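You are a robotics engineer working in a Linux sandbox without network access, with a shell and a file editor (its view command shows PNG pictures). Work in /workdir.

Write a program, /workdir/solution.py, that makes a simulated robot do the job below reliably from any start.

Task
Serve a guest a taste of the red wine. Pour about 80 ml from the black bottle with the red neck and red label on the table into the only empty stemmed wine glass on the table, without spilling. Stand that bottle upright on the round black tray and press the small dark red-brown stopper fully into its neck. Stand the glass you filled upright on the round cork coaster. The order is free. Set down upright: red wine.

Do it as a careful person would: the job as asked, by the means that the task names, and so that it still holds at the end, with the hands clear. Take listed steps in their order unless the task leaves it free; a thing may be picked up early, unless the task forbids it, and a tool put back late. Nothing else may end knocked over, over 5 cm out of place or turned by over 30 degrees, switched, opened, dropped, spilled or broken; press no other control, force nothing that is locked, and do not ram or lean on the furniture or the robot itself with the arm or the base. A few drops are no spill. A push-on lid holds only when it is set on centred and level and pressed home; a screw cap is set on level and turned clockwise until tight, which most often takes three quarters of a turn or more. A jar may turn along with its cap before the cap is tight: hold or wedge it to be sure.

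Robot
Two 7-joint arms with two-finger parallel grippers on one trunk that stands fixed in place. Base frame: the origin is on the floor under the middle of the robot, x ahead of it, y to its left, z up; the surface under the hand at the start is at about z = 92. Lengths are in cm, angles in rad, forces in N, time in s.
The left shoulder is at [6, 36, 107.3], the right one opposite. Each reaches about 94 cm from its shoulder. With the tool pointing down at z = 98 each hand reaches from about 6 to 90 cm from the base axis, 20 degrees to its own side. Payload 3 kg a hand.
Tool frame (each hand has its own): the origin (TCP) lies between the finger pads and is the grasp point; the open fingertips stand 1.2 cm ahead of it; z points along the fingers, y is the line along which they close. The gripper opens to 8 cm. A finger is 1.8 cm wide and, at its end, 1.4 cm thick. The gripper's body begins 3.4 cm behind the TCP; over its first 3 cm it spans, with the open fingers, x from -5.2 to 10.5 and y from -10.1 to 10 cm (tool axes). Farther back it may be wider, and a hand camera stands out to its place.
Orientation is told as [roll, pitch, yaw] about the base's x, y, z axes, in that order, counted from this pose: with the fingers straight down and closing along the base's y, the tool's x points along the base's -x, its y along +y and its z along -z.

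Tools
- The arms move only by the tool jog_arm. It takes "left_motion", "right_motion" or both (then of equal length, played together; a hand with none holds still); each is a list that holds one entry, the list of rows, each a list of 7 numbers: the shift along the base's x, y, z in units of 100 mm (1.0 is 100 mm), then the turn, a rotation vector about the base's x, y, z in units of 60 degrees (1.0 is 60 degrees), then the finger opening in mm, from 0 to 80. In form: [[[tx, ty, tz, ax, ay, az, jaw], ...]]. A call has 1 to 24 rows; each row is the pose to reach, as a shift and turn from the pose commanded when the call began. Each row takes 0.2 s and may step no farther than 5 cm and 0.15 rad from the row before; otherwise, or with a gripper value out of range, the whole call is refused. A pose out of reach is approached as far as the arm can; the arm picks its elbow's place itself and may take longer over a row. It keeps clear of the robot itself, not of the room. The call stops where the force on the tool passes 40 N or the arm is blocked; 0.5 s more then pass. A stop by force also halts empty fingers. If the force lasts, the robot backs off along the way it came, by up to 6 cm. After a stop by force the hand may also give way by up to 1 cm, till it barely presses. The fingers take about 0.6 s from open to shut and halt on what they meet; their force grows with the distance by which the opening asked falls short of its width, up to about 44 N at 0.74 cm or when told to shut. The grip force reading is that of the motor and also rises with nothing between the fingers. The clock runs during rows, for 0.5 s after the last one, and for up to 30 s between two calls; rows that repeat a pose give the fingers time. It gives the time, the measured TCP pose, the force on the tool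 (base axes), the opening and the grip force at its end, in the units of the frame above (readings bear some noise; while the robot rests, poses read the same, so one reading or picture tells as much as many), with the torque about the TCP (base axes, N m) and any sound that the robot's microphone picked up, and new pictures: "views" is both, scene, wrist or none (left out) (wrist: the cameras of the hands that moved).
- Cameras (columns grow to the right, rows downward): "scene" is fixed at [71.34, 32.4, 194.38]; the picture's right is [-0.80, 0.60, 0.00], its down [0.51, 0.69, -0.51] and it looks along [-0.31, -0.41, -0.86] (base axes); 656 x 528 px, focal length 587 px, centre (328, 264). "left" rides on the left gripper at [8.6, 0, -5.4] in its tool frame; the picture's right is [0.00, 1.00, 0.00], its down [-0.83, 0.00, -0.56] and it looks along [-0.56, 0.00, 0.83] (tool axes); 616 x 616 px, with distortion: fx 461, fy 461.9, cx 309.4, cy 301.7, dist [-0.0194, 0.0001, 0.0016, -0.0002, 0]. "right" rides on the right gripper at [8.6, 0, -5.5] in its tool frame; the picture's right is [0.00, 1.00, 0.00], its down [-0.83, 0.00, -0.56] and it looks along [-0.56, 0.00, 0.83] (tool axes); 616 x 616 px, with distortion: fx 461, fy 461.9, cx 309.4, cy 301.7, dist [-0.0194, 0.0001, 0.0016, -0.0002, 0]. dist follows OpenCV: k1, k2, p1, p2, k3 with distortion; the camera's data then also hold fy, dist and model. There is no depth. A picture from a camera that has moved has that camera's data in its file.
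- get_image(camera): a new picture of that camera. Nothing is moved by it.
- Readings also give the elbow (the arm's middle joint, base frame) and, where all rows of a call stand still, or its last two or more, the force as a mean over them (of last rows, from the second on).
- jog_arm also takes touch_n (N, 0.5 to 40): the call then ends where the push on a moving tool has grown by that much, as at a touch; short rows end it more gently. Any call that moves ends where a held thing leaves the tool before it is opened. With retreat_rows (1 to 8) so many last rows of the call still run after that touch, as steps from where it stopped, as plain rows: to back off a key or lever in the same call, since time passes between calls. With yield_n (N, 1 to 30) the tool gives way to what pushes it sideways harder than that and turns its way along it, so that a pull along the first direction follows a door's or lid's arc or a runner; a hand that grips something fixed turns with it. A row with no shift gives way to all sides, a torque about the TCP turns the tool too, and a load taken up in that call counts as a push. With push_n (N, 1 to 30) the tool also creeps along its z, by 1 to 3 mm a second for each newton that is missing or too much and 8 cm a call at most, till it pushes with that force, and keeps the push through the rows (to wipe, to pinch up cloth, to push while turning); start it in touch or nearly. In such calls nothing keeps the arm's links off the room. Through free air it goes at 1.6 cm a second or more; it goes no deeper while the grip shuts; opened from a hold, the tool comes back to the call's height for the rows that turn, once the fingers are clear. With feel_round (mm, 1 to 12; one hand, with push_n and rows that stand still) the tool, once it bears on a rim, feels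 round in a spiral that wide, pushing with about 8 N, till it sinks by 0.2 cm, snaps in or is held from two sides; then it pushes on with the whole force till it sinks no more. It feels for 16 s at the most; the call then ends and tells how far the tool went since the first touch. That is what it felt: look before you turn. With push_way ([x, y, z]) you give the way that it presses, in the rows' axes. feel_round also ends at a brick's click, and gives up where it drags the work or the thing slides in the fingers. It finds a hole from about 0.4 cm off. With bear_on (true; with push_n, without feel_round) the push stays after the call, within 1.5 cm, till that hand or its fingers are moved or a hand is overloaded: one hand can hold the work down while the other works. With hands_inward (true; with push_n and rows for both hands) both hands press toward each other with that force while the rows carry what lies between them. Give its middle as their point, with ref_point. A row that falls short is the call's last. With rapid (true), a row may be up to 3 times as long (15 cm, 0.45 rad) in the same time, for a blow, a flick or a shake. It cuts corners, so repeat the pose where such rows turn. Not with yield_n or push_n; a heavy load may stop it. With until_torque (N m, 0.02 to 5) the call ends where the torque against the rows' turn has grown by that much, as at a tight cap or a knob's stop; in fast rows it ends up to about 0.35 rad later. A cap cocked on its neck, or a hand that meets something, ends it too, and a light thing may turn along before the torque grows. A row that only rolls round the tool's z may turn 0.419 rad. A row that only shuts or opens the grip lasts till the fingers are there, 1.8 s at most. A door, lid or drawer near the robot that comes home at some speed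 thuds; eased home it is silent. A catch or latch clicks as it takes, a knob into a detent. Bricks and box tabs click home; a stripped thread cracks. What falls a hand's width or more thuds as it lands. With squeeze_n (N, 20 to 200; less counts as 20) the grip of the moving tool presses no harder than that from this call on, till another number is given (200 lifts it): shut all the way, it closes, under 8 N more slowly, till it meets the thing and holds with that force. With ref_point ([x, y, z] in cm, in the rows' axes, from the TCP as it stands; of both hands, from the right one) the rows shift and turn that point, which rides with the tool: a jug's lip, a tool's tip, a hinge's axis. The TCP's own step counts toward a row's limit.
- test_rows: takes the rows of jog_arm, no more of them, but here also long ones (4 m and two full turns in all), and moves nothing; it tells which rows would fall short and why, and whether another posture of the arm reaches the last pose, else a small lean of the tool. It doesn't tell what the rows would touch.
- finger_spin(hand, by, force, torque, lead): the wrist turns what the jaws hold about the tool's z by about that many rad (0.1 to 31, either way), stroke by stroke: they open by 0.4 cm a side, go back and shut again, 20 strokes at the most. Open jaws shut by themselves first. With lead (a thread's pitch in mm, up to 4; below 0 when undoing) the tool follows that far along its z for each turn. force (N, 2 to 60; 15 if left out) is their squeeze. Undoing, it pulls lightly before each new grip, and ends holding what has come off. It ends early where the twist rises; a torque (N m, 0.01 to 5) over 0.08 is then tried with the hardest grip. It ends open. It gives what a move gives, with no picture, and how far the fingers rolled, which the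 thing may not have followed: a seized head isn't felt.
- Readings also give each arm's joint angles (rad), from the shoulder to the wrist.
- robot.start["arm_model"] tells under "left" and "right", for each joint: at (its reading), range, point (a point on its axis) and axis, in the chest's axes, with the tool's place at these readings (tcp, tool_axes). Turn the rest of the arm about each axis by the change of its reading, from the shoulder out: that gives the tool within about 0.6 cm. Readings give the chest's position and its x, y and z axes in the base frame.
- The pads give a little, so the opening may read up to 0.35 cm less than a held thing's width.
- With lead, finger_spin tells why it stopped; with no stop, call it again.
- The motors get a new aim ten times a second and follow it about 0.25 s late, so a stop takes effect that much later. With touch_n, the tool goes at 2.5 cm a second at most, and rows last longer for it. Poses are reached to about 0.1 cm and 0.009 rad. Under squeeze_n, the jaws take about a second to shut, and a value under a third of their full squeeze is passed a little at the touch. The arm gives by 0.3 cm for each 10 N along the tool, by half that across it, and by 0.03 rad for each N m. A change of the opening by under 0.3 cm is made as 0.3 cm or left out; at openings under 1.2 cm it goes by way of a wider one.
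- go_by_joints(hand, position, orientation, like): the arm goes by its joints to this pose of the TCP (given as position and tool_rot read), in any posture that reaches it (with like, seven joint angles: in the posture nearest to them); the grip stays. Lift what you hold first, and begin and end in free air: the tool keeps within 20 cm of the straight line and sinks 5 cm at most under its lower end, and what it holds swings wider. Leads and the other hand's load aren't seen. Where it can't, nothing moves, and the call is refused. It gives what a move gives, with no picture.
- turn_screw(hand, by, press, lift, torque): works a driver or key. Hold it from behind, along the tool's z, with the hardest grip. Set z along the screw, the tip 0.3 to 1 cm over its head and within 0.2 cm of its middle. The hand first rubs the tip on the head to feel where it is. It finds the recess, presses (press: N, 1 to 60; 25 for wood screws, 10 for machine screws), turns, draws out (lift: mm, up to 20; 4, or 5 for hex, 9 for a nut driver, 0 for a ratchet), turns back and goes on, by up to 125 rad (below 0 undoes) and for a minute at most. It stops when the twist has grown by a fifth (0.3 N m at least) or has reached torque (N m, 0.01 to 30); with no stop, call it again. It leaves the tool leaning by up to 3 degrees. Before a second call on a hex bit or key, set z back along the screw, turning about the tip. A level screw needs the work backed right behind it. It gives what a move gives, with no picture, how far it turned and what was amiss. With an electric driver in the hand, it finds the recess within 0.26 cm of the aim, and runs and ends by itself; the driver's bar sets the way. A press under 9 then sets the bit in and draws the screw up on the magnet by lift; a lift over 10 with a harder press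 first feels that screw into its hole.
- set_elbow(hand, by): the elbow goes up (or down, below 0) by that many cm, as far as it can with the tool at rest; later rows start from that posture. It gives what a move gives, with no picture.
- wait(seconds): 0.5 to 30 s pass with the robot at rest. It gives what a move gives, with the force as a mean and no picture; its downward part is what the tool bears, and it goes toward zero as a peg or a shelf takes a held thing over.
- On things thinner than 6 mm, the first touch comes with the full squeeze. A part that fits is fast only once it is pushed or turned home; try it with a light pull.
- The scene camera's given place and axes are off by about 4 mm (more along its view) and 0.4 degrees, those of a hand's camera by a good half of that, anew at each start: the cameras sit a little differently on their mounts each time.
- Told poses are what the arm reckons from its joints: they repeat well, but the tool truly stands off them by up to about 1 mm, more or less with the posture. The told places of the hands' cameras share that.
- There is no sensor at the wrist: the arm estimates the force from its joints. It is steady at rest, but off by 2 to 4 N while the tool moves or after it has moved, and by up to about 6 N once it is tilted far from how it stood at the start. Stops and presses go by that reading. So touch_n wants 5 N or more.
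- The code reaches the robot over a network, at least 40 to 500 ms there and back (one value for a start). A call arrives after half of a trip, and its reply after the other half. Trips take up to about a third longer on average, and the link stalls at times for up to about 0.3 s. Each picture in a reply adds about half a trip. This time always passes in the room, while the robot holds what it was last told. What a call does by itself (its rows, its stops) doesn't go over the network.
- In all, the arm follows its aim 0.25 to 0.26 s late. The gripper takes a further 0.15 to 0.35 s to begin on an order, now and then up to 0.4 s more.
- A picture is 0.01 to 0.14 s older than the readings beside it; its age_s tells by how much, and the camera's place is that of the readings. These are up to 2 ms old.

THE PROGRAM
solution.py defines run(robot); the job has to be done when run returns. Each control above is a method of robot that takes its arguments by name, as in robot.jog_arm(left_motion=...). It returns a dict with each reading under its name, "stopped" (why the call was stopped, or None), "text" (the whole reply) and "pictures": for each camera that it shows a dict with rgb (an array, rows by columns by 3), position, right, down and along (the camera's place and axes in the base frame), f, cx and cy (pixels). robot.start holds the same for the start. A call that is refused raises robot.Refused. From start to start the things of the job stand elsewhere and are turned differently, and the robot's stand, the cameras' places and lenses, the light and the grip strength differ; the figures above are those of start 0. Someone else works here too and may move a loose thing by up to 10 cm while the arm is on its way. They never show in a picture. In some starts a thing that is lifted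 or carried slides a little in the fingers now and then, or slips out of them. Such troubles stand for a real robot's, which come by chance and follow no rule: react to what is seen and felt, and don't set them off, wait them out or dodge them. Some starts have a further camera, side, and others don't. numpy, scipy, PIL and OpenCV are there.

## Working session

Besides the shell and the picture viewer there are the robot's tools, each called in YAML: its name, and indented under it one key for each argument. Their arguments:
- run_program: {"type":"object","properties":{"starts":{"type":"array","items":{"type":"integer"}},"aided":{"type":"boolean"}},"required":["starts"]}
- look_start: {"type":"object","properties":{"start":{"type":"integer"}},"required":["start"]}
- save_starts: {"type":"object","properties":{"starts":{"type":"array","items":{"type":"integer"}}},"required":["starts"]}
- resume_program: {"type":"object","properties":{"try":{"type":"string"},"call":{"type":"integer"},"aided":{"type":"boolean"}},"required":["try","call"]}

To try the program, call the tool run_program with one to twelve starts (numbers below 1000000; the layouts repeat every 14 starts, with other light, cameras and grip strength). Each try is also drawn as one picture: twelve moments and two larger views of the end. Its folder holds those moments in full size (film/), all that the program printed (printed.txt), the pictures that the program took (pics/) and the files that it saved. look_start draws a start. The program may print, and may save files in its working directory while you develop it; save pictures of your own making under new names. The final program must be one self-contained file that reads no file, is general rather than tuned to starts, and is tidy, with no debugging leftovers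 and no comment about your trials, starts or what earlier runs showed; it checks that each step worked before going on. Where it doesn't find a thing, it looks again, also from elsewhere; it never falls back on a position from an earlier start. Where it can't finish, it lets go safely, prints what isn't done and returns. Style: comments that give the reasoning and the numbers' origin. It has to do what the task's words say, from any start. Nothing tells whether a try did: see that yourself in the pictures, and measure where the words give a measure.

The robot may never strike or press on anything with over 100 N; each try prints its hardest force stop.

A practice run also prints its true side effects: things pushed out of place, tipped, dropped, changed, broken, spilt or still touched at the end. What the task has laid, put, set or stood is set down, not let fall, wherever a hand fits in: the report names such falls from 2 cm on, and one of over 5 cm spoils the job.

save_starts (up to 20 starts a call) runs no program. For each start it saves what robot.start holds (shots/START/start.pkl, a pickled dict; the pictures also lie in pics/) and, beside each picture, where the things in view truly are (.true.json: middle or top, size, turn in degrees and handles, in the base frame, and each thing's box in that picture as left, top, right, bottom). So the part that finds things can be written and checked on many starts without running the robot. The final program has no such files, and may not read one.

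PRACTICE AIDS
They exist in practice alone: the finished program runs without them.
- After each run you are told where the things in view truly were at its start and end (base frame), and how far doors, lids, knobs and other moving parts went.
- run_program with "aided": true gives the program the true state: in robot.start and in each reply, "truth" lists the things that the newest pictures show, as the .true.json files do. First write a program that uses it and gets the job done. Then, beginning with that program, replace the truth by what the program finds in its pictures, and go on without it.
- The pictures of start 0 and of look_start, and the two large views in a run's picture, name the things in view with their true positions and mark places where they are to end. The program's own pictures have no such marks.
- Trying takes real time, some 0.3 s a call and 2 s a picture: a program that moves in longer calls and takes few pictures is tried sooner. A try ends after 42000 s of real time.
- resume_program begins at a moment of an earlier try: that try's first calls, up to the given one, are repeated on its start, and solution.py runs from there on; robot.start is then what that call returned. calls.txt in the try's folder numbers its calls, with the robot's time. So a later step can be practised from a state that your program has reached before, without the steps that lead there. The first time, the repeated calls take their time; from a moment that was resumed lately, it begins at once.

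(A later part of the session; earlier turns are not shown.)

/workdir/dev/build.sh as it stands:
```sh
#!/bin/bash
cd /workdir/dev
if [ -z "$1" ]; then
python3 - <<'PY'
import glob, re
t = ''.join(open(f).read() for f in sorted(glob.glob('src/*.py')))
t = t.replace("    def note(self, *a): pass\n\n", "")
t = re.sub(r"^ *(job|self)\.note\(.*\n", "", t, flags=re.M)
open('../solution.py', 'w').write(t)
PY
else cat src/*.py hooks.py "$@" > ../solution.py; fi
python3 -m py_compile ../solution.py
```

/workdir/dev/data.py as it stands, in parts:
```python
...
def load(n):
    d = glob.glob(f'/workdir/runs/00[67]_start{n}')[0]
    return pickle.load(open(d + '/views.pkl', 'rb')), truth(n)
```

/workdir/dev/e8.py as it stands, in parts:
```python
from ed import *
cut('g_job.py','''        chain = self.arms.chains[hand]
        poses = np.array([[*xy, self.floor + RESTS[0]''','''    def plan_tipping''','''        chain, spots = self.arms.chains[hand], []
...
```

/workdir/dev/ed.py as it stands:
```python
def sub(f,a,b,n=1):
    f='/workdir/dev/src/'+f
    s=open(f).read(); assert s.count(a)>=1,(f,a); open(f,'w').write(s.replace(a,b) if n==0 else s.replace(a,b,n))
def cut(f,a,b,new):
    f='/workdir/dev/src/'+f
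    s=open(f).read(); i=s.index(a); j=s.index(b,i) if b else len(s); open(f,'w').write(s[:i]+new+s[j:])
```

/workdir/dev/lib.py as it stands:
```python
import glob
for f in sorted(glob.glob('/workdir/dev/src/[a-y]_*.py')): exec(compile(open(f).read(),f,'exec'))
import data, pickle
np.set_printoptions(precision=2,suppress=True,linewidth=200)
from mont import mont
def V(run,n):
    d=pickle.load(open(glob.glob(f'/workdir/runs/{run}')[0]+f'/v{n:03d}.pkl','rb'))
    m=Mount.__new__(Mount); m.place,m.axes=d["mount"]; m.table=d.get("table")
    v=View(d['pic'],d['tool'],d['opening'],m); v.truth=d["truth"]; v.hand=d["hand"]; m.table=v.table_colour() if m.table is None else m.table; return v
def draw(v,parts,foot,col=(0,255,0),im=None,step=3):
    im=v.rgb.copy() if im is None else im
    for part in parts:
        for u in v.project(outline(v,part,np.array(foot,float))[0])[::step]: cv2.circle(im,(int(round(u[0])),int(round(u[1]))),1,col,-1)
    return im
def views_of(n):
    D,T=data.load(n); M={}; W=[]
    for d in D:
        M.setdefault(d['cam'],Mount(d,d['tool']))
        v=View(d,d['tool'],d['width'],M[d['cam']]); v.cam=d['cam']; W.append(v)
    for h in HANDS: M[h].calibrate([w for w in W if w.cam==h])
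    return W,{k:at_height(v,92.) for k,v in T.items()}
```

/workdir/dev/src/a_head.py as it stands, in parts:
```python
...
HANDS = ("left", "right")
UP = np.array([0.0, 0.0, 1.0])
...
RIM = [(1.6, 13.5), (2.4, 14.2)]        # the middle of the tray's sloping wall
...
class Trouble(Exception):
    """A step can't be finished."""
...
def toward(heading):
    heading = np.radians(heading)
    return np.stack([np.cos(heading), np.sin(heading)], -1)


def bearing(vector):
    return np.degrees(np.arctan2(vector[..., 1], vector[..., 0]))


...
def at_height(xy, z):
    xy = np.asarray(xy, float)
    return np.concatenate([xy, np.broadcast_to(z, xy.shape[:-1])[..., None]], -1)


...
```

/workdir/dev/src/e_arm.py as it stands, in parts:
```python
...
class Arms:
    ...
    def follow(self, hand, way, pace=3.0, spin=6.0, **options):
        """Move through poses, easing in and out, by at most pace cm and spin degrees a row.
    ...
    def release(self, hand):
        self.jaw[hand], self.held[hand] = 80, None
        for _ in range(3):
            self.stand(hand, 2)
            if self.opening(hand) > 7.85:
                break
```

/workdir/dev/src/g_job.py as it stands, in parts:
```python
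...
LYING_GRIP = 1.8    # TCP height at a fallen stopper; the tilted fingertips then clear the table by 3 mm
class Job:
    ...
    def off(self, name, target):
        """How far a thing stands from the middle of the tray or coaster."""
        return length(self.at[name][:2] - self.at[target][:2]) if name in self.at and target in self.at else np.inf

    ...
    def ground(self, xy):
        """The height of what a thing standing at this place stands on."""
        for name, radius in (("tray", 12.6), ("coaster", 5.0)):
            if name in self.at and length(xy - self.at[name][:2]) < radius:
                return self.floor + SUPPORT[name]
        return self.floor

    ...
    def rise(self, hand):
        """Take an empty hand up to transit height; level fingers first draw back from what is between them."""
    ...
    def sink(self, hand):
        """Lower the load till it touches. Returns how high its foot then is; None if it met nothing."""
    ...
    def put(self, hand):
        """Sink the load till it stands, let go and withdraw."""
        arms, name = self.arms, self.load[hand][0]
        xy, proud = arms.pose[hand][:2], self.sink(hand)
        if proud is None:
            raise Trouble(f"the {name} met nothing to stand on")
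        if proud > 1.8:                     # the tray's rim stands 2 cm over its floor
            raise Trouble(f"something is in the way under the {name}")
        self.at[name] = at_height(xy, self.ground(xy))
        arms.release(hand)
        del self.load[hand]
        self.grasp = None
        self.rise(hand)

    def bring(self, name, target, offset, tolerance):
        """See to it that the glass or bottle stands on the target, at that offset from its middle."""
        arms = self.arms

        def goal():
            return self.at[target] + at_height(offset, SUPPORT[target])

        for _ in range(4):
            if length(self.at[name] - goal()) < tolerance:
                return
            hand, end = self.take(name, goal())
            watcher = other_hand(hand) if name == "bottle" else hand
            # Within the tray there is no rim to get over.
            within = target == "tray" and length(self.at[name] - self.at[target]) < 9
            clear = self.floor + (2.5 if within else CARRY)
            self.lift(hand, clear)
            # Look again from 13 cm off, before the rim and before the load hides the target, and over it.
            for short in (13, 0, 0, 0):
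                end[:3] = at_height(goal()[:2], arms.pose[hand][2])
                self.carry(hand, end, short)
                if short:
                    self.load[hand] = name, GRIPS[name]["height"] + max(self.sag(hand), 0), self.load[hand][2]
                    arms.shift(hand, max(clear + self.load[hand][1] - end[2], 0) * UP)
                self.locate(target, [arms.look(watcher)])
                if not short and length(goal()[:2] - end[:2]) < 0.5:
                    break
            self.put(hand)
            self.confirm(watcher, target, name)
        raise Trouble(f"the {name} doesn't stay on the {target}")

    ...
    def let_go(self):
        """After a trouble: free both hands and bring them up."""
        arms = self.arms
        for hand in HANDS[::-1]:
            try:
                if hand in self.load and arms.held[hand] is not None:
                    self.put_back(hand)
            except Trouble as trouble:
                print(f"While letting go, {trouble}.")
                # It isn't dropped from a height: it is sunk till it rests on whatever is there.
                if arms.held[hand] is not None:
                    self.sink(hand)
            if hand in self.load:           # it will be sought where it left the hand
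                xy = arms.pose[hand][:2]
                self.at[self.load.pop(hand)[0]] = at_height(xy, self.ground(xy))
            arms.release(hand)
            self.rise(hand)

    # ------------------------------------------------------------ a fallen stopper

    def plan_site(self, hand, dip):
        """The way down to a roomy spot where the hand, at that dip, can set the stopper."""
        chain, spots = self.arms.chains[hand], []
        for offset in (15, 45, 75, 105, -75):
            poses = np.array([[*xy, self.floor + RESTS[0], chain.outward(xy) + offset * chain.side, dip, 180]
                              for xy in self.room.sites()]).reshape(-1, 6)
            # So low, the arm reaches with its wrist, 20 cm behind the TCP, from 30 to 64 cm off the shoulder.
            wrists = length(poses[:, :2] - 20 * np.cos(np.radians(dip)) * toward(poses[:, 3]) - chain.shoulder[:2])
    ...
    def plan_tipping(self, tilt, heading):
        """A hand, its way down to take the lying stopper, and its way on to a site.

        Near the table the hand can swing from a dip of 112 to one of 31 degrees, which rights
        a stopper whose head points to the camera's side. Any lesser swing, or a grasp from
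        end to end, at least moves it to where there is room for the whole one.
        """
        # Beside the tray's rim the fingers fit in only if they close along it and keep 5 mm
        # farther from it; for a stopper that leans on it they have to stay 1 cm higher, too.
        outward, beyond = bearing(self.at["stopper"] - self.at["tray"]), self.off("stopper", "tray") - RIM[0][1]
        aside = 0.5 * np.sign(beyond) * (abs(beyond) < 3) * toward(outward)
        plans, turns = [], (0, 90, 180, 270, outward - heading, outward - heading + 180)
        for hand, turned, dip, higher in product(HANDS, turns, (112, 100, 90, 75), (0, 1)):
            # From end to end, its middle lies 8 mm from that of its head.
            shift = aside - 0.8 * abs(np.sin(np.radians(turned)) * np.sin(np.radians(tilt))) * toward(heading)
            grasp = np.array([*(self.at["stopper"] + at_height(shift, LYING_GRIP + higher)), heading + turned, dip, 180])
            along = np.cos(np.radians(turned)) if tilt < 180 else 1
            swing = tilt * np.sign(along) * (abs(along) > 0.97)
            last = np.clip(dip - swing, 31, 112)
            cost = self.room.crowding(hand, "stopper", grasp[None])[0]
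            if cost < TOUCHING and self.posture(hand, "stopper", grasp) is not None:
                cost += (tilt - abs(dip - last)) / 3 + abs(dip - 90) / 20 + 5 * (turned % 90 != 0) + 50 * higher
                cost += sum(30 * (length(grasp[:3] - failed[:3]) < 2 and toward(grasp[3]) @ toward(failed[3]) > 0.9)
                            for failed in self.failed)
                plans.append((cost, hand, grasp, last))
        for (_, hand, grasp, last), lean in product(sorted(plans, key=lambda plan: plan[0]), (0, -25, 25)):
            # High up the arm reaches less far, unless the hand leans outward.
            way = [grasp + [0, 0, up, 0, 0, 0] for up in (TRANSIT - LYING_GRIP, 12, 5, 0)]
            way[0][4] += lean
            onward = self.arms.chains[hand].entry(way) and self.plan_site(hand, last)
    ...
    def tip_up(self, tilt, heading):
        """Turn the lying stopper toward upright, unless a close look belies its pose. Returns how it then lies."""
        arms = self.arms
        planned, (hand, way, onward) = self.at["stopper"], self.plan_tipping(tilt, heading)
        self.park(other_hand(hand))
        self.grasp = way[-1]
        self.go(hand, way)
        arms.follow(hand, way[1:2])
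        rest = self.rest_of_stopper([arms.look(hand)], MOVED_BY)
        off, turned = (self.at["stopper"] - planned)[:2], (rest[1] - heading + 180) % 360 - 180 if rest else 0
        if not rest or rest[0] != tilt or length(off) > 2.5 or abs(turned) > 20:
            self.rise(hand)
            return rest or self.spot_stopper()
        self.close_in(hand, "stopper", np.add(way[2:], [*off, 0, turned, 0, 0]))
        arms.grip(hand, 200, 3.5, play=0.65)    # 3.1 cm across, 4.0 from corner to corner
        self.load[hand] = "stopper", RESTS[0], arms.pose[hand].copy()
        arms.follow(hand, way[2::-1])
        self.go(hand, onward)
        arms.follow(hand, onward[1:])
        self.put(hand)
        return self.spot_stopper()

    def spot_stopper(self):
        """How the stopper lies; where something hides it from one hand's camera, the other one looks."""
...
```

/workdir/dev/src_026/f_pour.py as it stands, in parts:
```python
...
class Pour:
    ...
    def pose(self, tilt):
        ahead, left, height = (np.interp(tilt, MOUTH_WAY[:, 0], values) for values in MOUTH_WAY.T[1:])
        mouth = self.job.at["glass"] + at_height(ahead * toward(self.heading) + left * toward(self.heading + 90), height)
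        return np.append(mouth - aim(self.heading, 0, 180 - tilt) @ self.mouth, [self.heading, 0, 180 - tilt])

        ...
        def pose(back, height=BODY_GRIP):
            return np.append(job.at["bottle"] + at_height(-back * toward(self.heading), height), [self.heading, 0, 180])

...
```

View /workdir/dev/o.png

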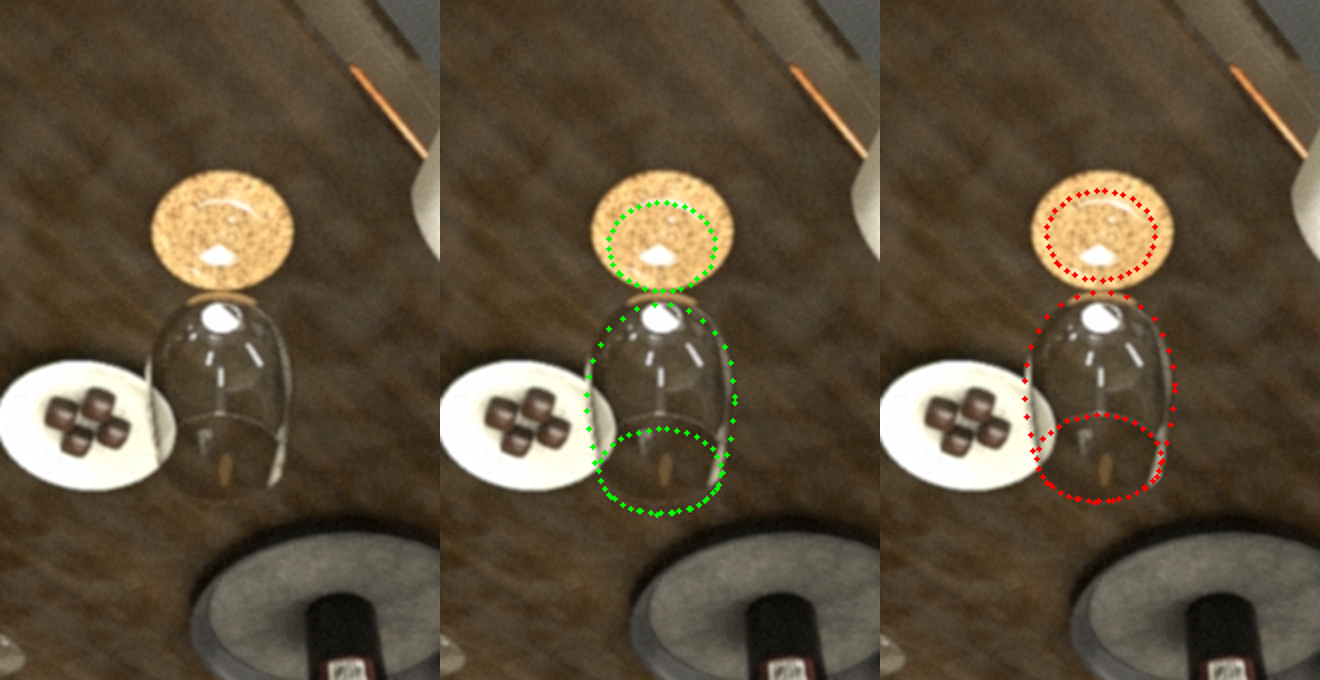

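```bash
cd /workdir/dev; cat > e9.py <<'EOF'
from ed import *
cut('g_job.py','''        arms, name = self.arms, self.load[hand][0]
        xy, proud = arms.pose[hand][:2], self.sink(hand)''','''    def bring(''','''        name, proud = self.load[hand][0], self.sink(hand)
        if proud is None:
            raise Trouble(f"the {name} met nothing to stand on")
        if proud > 1.8:                     # the tray's rim stands 2 cm over its floor
            raise Trouble(f"something is in the way under the {name}")
        self.grasp = None
        self.leave(hand)

    def leave(self, hand):
        """Open the hand and take it up; its load, if any, will be sought where it left the fingers."""
        if hand in self.load:
            xy = self.arms.pose[hand][:2]
            self.at[self.load.pop(hand)[0]] = at_height(xy, self.ground(xy))
        self.arms.release(hand)
        self.rise(hand)

''')
cut('g_job.py','''            if hand in self.load:           # it will be sought''','''
    # ------------------------------------------------------------ a fallen stopper''','''            self.leave(hand)
''')
sub('g_job.py','''        arms.follow(hand, onward[1:])
        self.put(hand)
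''','''        arms.follow(hand, onward[1:])
        arms.shift(hand, -2.2 * UP, pace=0.45, touch_n=5)       # any lower, the slanted palm would meet the table
        self.grasp = None
        self.leave(hand)
''')
cut('g_job.py','''        # Beside the tray's rim the fingers fit in only''','''            along = np.cos''','''        # Beside the tray's rim the fingers fit in only if they close along it and keep 5 mm
        # farther from it; for a stopper that leans on it they have to stay higher, too.
        outward, beyond = bearing(self.at["stopper"] - self.at["tray"]), self.off("stopper", "tray") - RIM[0][1]
        middle, levels = self.at["stopper"][:2], [self.at["stopper"][2] + LYING_GRIP]
        if abs(beyond) < 3:
            middle, levels = middle + 0.5 * np.sign(beyond) * toward(outward), levels + [self.floor + 3.1, self.floor + 3.8]
        plans, turns = [], (0, 90, 180, 270, outward - heading, outward - heading + 180)
        for hand, turned, dip, level in product(HANDS, turns, (112, 100, 90, 75), levels):
            # From end to end, its middle lies 8 mm from that of its head.
            shift = 0.8 * abs(np.sin(np.radians(turned)) * np.sin(np.radians(tilt))) * toward(heading)
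            grasp = np.array([*(middle - shift), level, heading + turned, dip, 180])
''')
sub('g_job.py','''+ 50 * higher''','''+ 50 * (level - levels[0])''')
EOF
python3 e9.py; sed -n '/def put(self/,/def bring/p;/def let_go/,/def spot_stopper/p' src/g_job.py
```

```text
    def put(self, hand):
        """Sink the load till it stands, let go and withdraw."""
        name, proud = self.load[hand][0], self.sink(hand)
        if proud is None:
            raise Trouble(f"the {name} met nothing to stand on")
        if proud > 1.8:                     # the tray's rim stands 2 cm over its floor
            raise Trouble(f"something is in the way under the {name}")
        self.grasp = None
        self.leave(hand)

    def leave(self, hand):
        """Open the hand and take it up; its load, if any, will be sought where it left the fingers."""
        if hand in self.load:
            xy = self.arms.pose[hand][:2]
            self.at[self.load.pop(hand)[0]] = at_height(xy, self.ground(xy))
        self.arms.release(hand)
        self.rise(hand)

    def bring(self, name, target, offset, tolerance):
    def let_go(self):
        """After a trouble: free both hands and bring them up."""
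        arms = self.arms
        for hand in HANDS[::-1]:
            try:
                if hand in self.load and arms.held[hand] is not None:
                    self.put_back(hand)
            except Trouble as trouble:
                print(f"While letting go, {trouble}.")
                # It isn't dropped from a height: it is sunk till it rests on whatever is there.
                if arms.held[hand] is not None:
                    self.sink(hand)
            self.leave(hand)

    # ------------------------------------------------------------ a fallen stopper

    def plan_site(self, hand, dip):
        """The way down to a roomy spot where the hand, at that dip, can set the stopper."""
        chain, spots = self.arms.chains[hand], []
        for offset in (15, 45, 75, 105, -75):
            poses = np.array([[*xy, self.floor + RESTS[0], chain.outward(xy) + offset * chain.side, dip, 180]
                              for xy in self.room.sites()]).reshape(-1, 6)
            # So low, the arm reaches with its wrist, 20 cm behind the TCP, from 30 to 64 cm off the shoulder.
            wrists = length(poses[:, :2] - 20 * np.cos(np.radians(dip)) * toward(poses[:, 3]) - chain.shoulder[:2])
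            poses = poses[(wrists > 30) & (wrists < 64)]
            if len(poses):
                # Straight ahead of the robot, either hand can take it up again.
                costs = self.room.crowding(hand, "stopper", poses) + np.abs(poses[:, 1]) / 10 + abs(offset - 30) / 25
                spots += [(cost, pose) for cost, pose in zip(costs, poses) if cost < 14]
        for _, pose in sorted(spots, key=lambda spot: spot[0])[::4]:        # neighbours would fail alike
            way = [pose + [0, 0, TRANSIT - RESTS[0], 0, 0, 0], pose + [0, 0, 2, 0, 0, 0]]
            if self.posture(hand, "stopper", pose) is not None and chain.entry(way):
                return way
        return None

    def plan_tipping(self, tilt, heading):
        """A hand, its way down to take the lying stopper, and its way on to a site.

        Near the table the hand can swing from a dip of 112 to one of 31 degrees, which rights
        a stopper whose head points to the camera's side. Any lesser swing, or a grasp from
        end to end, at least moves it to where there is room for the whole one.
        """
        # Beside the tray's rim the fingers fit in only if they close along it and keep 5 mm
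        # farther from it; for a stopper that leans on it they have to stay higher, too.
        outward, beyond = bearing(self.at["stopper"] - self.at["tray"]), self.off("stopper", "tray") - RIM[0][1]
        middle, levels = self.at["stopper"][:2], [self.at["stopper"][2] + LYING_GRIP]
        if abs(beyond) < 3:
            middle, levels = middle + 0.5 * np.sign(beyond) * toward(outward), levels + [self.floor + 3.1, self.floor + 3.8]
        plans, turns = [], (0, 90, 180, 270, outward - heading, outward - heading + 180)
        for hand, turned, dip, level in product(HANDS, turns, (112, 100, 90, 75), levels):
            # From end to end, its middle lies 8 mm from that of its head.
            shift = 0.8 * abs(np.sin(np.radians(turned)) * np.sin(np.radians(tilt))) * toward(heading)
            grasp = np.array([*(middle - shift), level, heading + turned, dip, 180])
            along = np.cos(np.radians(turned)) if tilt < 180 else 1
            swing = tilt * np.sign(along) * (abs(along) > 0.97)
            last = np.clip(dip - swing, 31, 112)
            cost = self.room.crowding(hand, "stopper", grasp[None])[0]
            if cost < TOUCHING and self.posture(hand, "stopper", grasp) is not None:
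                cost += (tilt - abs(dip - last)) / 3 + abs(dip - 90) / 20 + 5 * (turned % 90 != 0) + 50 * (level - levels[0])
                cost += sum(30 * (length(grasp[:3] - failed[:3]) < 2 and toward(grasp[3]) @ toward(failed[3]) > 0.9)
                            for failed in self.failed)
                plans.append((cost, hand, grasp, last))
        for (_, hand, grasp, last), lean in product(sorted(plans, key=lambda plan: plan[0]), (0, -25, 25)):
            # High up the arm reaches less far, unless the hand leans outward.
            way = [grasp + [0, 0, up, 0, 0, 0] for up in (TRANSIT - LYING_GRIP, 12, 5, 0)]
            way[0][4] += lean
            onward = self.arms.chains[hand].entry(way) and self.plan_site(hand, last)
            if onward:
                return hand, way, onward
        raise Trouble("no hand can get at the fallen stopper")

    def tip_up(self, tilt, heading):
        """Turn the lying stopper toward upright, unless a close look belies its pose. Returns how it then lies."""
        arms = self.arms
        planned, (hand, way, onward) = self.at["stopper"], self.plan_tipping(tilt, heading)
        self.park(other_hand(hand))
        self.grasp = way[-1]
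        self.go(hand, way)
        arms.follow(hand, way[1:2])
        rest = self.rest_of_stopper([arms.look(hand)], MOVED_BY)
        off, turned = (self.at["stopper"] - planned)[:2], (rest[1] - heading + 180) % 360 - 180 if rest else 0
        if not rest or rest[0] != tilt or length(off) > 2.5 or abs(turned) > 20:
            self.rise(hand)
            return rest or self.spot_stopper()
        self.close_in(hand, "stopper", np.add(way[2:], [*off, 0, turned, 0, 0]))
        arms.grip(hand, 200, 3.5, play=0.65)    # 3.1 cm across, 4.0 from corner to corner
        self.load[hand] = "stopper", RESTS[0], arms.pose[hand].copy()
        arms.follow(hand, way[2::-1])
        self.go(hand, onward)
        arms.follow(hand, onward[1:])
        arms.shift(hand, -2.2 * UP, pace=0.45, touch_n=5)       # any lower, the slanted palm would meet the table
        self.grasp = None
        self.leave(hand)
        return self.spot_stopper()

    def spot_stopper(self):
```

```bash
cd /workdir/dev; ./build.sh z7.py; ls ../runs/024_start44/pics | head -8; ls ../runs/024_start44/pics | wc -l; cat t36.py; head -c 1200 ../runs/024_start44/calls.txt
```

```text
000_left.json
000_left.png
000_right.json
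000_right.png
000_scene.json
000_scene.png
000_side.json
000_side.png
182
from lib import *
import sys,re
def foot_of(run):
    L=open(f'../runs/{run}/log.txt').read(); L=L[:L.index(' flow ')]
    m=list(re.finditer(r'v(\d+) glass \[([^\]]*)\]',L))[-1]
    return int(m.group(1)),np.array(m.group(2).split(),float)
def rect(run,n):
    v=V(run,n); t=foot_of(run)[1]
    across = at_height(toward(bearing(t - v.eye) + 90), 0.0)
    H=np.arange(14.5,8.5,-0.0125); X=np.arange(-5,5,0.0125*1.4)
    P=t+H[:,None,None]*UP+X[None,:,None]*across
    im=sample(v.rgb,v.project(P)).copy()
    im=(255*(im/255.)**0.6).astype(np.uint8)
    for h in np.arange(9,14.1,.5):
        r=int((14.5-h)/0.0125); im[r,:20]=(0,255,0); im[r,-20:]=(0,255,0); cv2.putText(im,str(h),(22,r+4),0,.4,(0,255,0))
    cv2.putText(im,f'{run} {n} eye {v.eye[2]-t[2]:.2f}',(100,15),0,.5,(0,255,255))
    return im
if __name__=='__main__':
    mont([rect(*a) for a in (('019_start0',30),('019_start0',71),('019_start0',72),('019_start11',30),('019_start11',72),('019_start11',73))],3)
1 5.5 s go_by_joints
2 5.6 s get_image
3 10.7 s go_by_joints
4 10.9 s get_image
5 12.4 s go_by_joints
6 12.6 s get_image
7 15.4 s go_by_joints
8 17.1 s go_by_joints
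9 17.2 s get_image
10 19.5 s go_by_joints
11 19.6 s get_image
12 36.2 s go_by_joints
13 37.3 s wait
14 37.5 s get_image
15 39.6 s jog_arm
16 40.8 s wait
17 40.9 s get_image
18 43.0 s jog_arm
19 44.2 s wait
20 44.4 s get_image
21 47.5 s jog_arm
22 49.2 s jog_arm
23 51.2 s jog_arm
24 51.4 s get_image
25 53.4 s jog_arm
26 53.6 s get_image
27 54.5 s jog_arm
28 55.7 s wait
29 55.8 s get_image
30 58.6 s jog_arm
31 59.7 s wait
32 59.9 s get_image
33 63.8 s jog_arm
34 64.9 s wait
35 66.4 s jog_arm
36 68.8 s jog_arm
37 71.2 s go_by_joints
38 72.5 s wait
39 72.6 s get_image
40 73.6 s get_image
41 76.9 s go_by_joints
42 78.1 s wait
43 78.2 s get_image
44 80.1 s jog_arm
45 81.2 s wait
46 81.4 s get_image
47 83.9 s jog_arm
48 85.0 s wait
49 85.2 s get_image
50 88.2 s jog_arm
51 89.9 s jog_arm
52 92.0 s jog_arm
53 92.2 s get_image
54 96.3 s jog_arm
55 96.5 s get_image
56 97.5 s jog_arm
57 98.7 s wait
58 98.8 s get_image
59 101.5 s jog_arm
60 102.7 s wait
61 102.8 s get_image
62 106.8 s jog_arm
63 107.9 s wait
64 109.3 s jog_arm
65 11
```

run_program:
  starts: [44,45,47,49,50,51]
  aided: true

```text
start 44: the program ran to its end; ended at 565 s after 300 calls; force stops 0; side effects: none; picture: runs/029_start44/film.png
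truly, at the start (base frame, cm): red wine bottle middle [72.9, -25.3, 108.6], turned 119.0 degrees; white wine glass middle [75.1, 23.5, 102.6], turned -114.0 degrees; round tray middle [53.3, 13.0, 93.2], turned -90.0 degrees; coaster middle [31.5, -9.4, 92.3], turned 16.0 degrees
truly, at the end (base frame, cm): red wine bottle middle [52.9, 13.4, 109.0], turned 178.0 degrees; white wine glass middle [31.7, -9.6, 103.2], turned -133.0 degrees; round tray middle [53.2, 13.0, 93.2], turned -90.0 degrees; coaster middle [31.5, -9.4, 92.3], turned 16.0 degrees; red wine stopper middle [52.9, 13.4, 125.6], turned -59.0 degrees
Trouble: test.
Trouble: test.
Not done: pouring 80 ml (the glass holds 0 ml).

start 45: the program ran to its end; ended at 611 s after 335 calls; force stops 0; side effects: none; picture: runs/029_start45/film.png
truly, at the start (base frame, cm): red wine bottle middle [79.3, -27.3, 108.6], turned 174.0 degrees; white wine glass middle [75.5, 8.1, 102.6], turned -151.0 degrees; round tray middle [53.3, 13.0, 93.2], turned -90.0 degrees; coaster middle [32.0, -29.7, 92.3], turned -23.0 degrees
truly, at the end (base frame, cm): red wine bottle middle [53.2, 13.2, 109.0], turned -130.0 degrees; white wine glass middle [32.2, -30.0, 103.2], turned -156.0 degrees; round tray middle [53.2, 13.0, 93.2], turned -90.0 degrees; coaster middle [32.0, -29.7, 92.3], turned -23.0 degrees
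Trouble: test.
Trouble: the left hand lost its hold.
Trouble: the left hand lost its hold.
Trouble: the left hand lost its hold.
Not done: pouring 80 ml (the glass holds 0 ml).

start 47: the program ran to its end; ended at 581 s after 308 calls; force stops 0; side effects: red stopper is still touched; picture: runs/029_start47/film.png
truly, at the start (base frame, cm): red wine bottle middle [86.4, -24.0, 108.6], turned 18.0 degrees; white wine glass middle [76.3, 19.1, 102.6], turned -9.0 degrees; round tray middle [53.3, 13.0, 93.2], turned -90.0 degrees; coaster middle [29.8, 5.0, 92.3], turned -130.0 degrees
truly, at the end (base frame, cm): red wine bottle middle [53.0, 13.0, 109.0], turned 58.0 degrees; white wine glass middle [29.9, 4.7, 103.2], turned -2.0 degrees; round tray middle [53.3, 13.0, 93.2], turned -90.0 degrees; coaster middle [29.8, 5.0, 92.3], turned -130.0 degrees
Trouble: test.
Trouble: the left arm didn't get there: it fell short.
While letting go, the left hand lost its hold.
Trouble: the stopper wasn't found.
Trouble: the stopper wasn't found.
Trouble: the stopper wasn't found.
Trouble: the stopper wasn't found.
Trouble: the stopper wasn't found.
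Not done: pouring 80 ml (the glass holds 0 ml).
Not done: pressing the stopper in.

start 49: the program ran to its end; ended at 500 s after 275 calls; force stops 0; side effects: none; picture: runs/029_start49/film.png
truly, at the start (base frame, cm): red wine bottle middle [86.1, -34.3, 108.6], turned -3.0 degrees; white wine glass middle [63.9, -18.6, 102.6], turned -97.0 degrees; round tray middle [61.6, 7.7, 93.2], turned -92.0 degrees; coaster middle [37.1, -27.6, 92.3], turned -89.0 degrees; red wine stopper middle [32.0, 7.0, 93.7], turned -90.0 degrees
truly, at the end (base frame, cm): red wine bottle middle [61.3, 8.0, 109.0], turned 33.0 degrees; white wine glass middle [37.2, -27.7, 103.2], turned -44.0 degrees; round tray middle [61.6, 7.7, 93.2], turned -92.0 degrees; coaster middle [37.1, -27.6, 92.3], turned -89.0 degrees
Trouble: the bottle slid 4.4 cm through the fingers.
Trouble: test.
Trouble: the left hand lost its hold.
Not done: pouring 80 ml (the glass holds 0 ml).

start 50: the program ran to its end; ended at 567 s after 293 calls; force stops 0; side effects: none; picture: runs/029_start50/film.png
truly, at the start (base frame, cm): red wine bottle middle [72.4, -19.7, 108.6], turned 147.0 degrees; white wine glass middle [74.0, 0.4, 102.6], turned -90.0 degrees; round tray middle [52.7, 1.9, 93.2], turned -177.0 degrees; coaster middle [26.9, -30.2, 92.3], turned 35.0 degrees
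truly, at the end (base frame, cm): red wine bottle middle [52.7, 1.8, 109.0], turned 173.0 degrees; white wine glass middle [26.8, -30.3, 103.2], turned -71.0 degrees; round tray middle [52.7, 1.9, 93.2], turned -177.0 degrees; coaster middle [26.9, -30.2, 92.3], turned 35.0 degrees
Trouble: test.
Trouble: the bottle slid 2.5 cm through the fingers.
Not done: pouring 80 ml (the glass holds 0 ml).

start 51: the program ran to its end; ended at 674 s after 322 calls; force stops 0; side effects: none; picture: runs/029_start51/film.png
truly, at the start (base frame, cm): red wine bottle middle [85.0, -11.7, 108.6], turned 113.0 degrees; white wine glass middle [77.7, 14.5, 102.6], turned -5.0 degrees; round tray middle [55.3, 20.0, 93.2], turned 94.0 degrees; coaster middle [30.2, 4.6, 92.3], turned -132.0 degrees
truly, at the end (base frame, cm): red wine bottle middle [54.6, 20.3, 109.0], turned 145.0 degrees; white wine glass middle [30.0, 4.8, 103.2], turned 38.0 degrees; round tray middle [55.3, 20.0, 93.2], turned 94.0 degrees; coaster middle [30.2, 4.6, 92.3], turned -132.0 degrees; red wine stopper middle [54.6, 20.3, 125.6], turned 30.0 degrees
Trouble: the bottle slid 3.7 cm through the fingers.
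Trouble: test.
Trouble: test.
Not done: pouring 80 ml (the glass holds 0 ml).
```

```bash
cd /workdir/runs; grep -n -B22 -A16 "fell short" 029_start47/log.txt | cut -c1-260 | head -70
```

```text
(no output)
```

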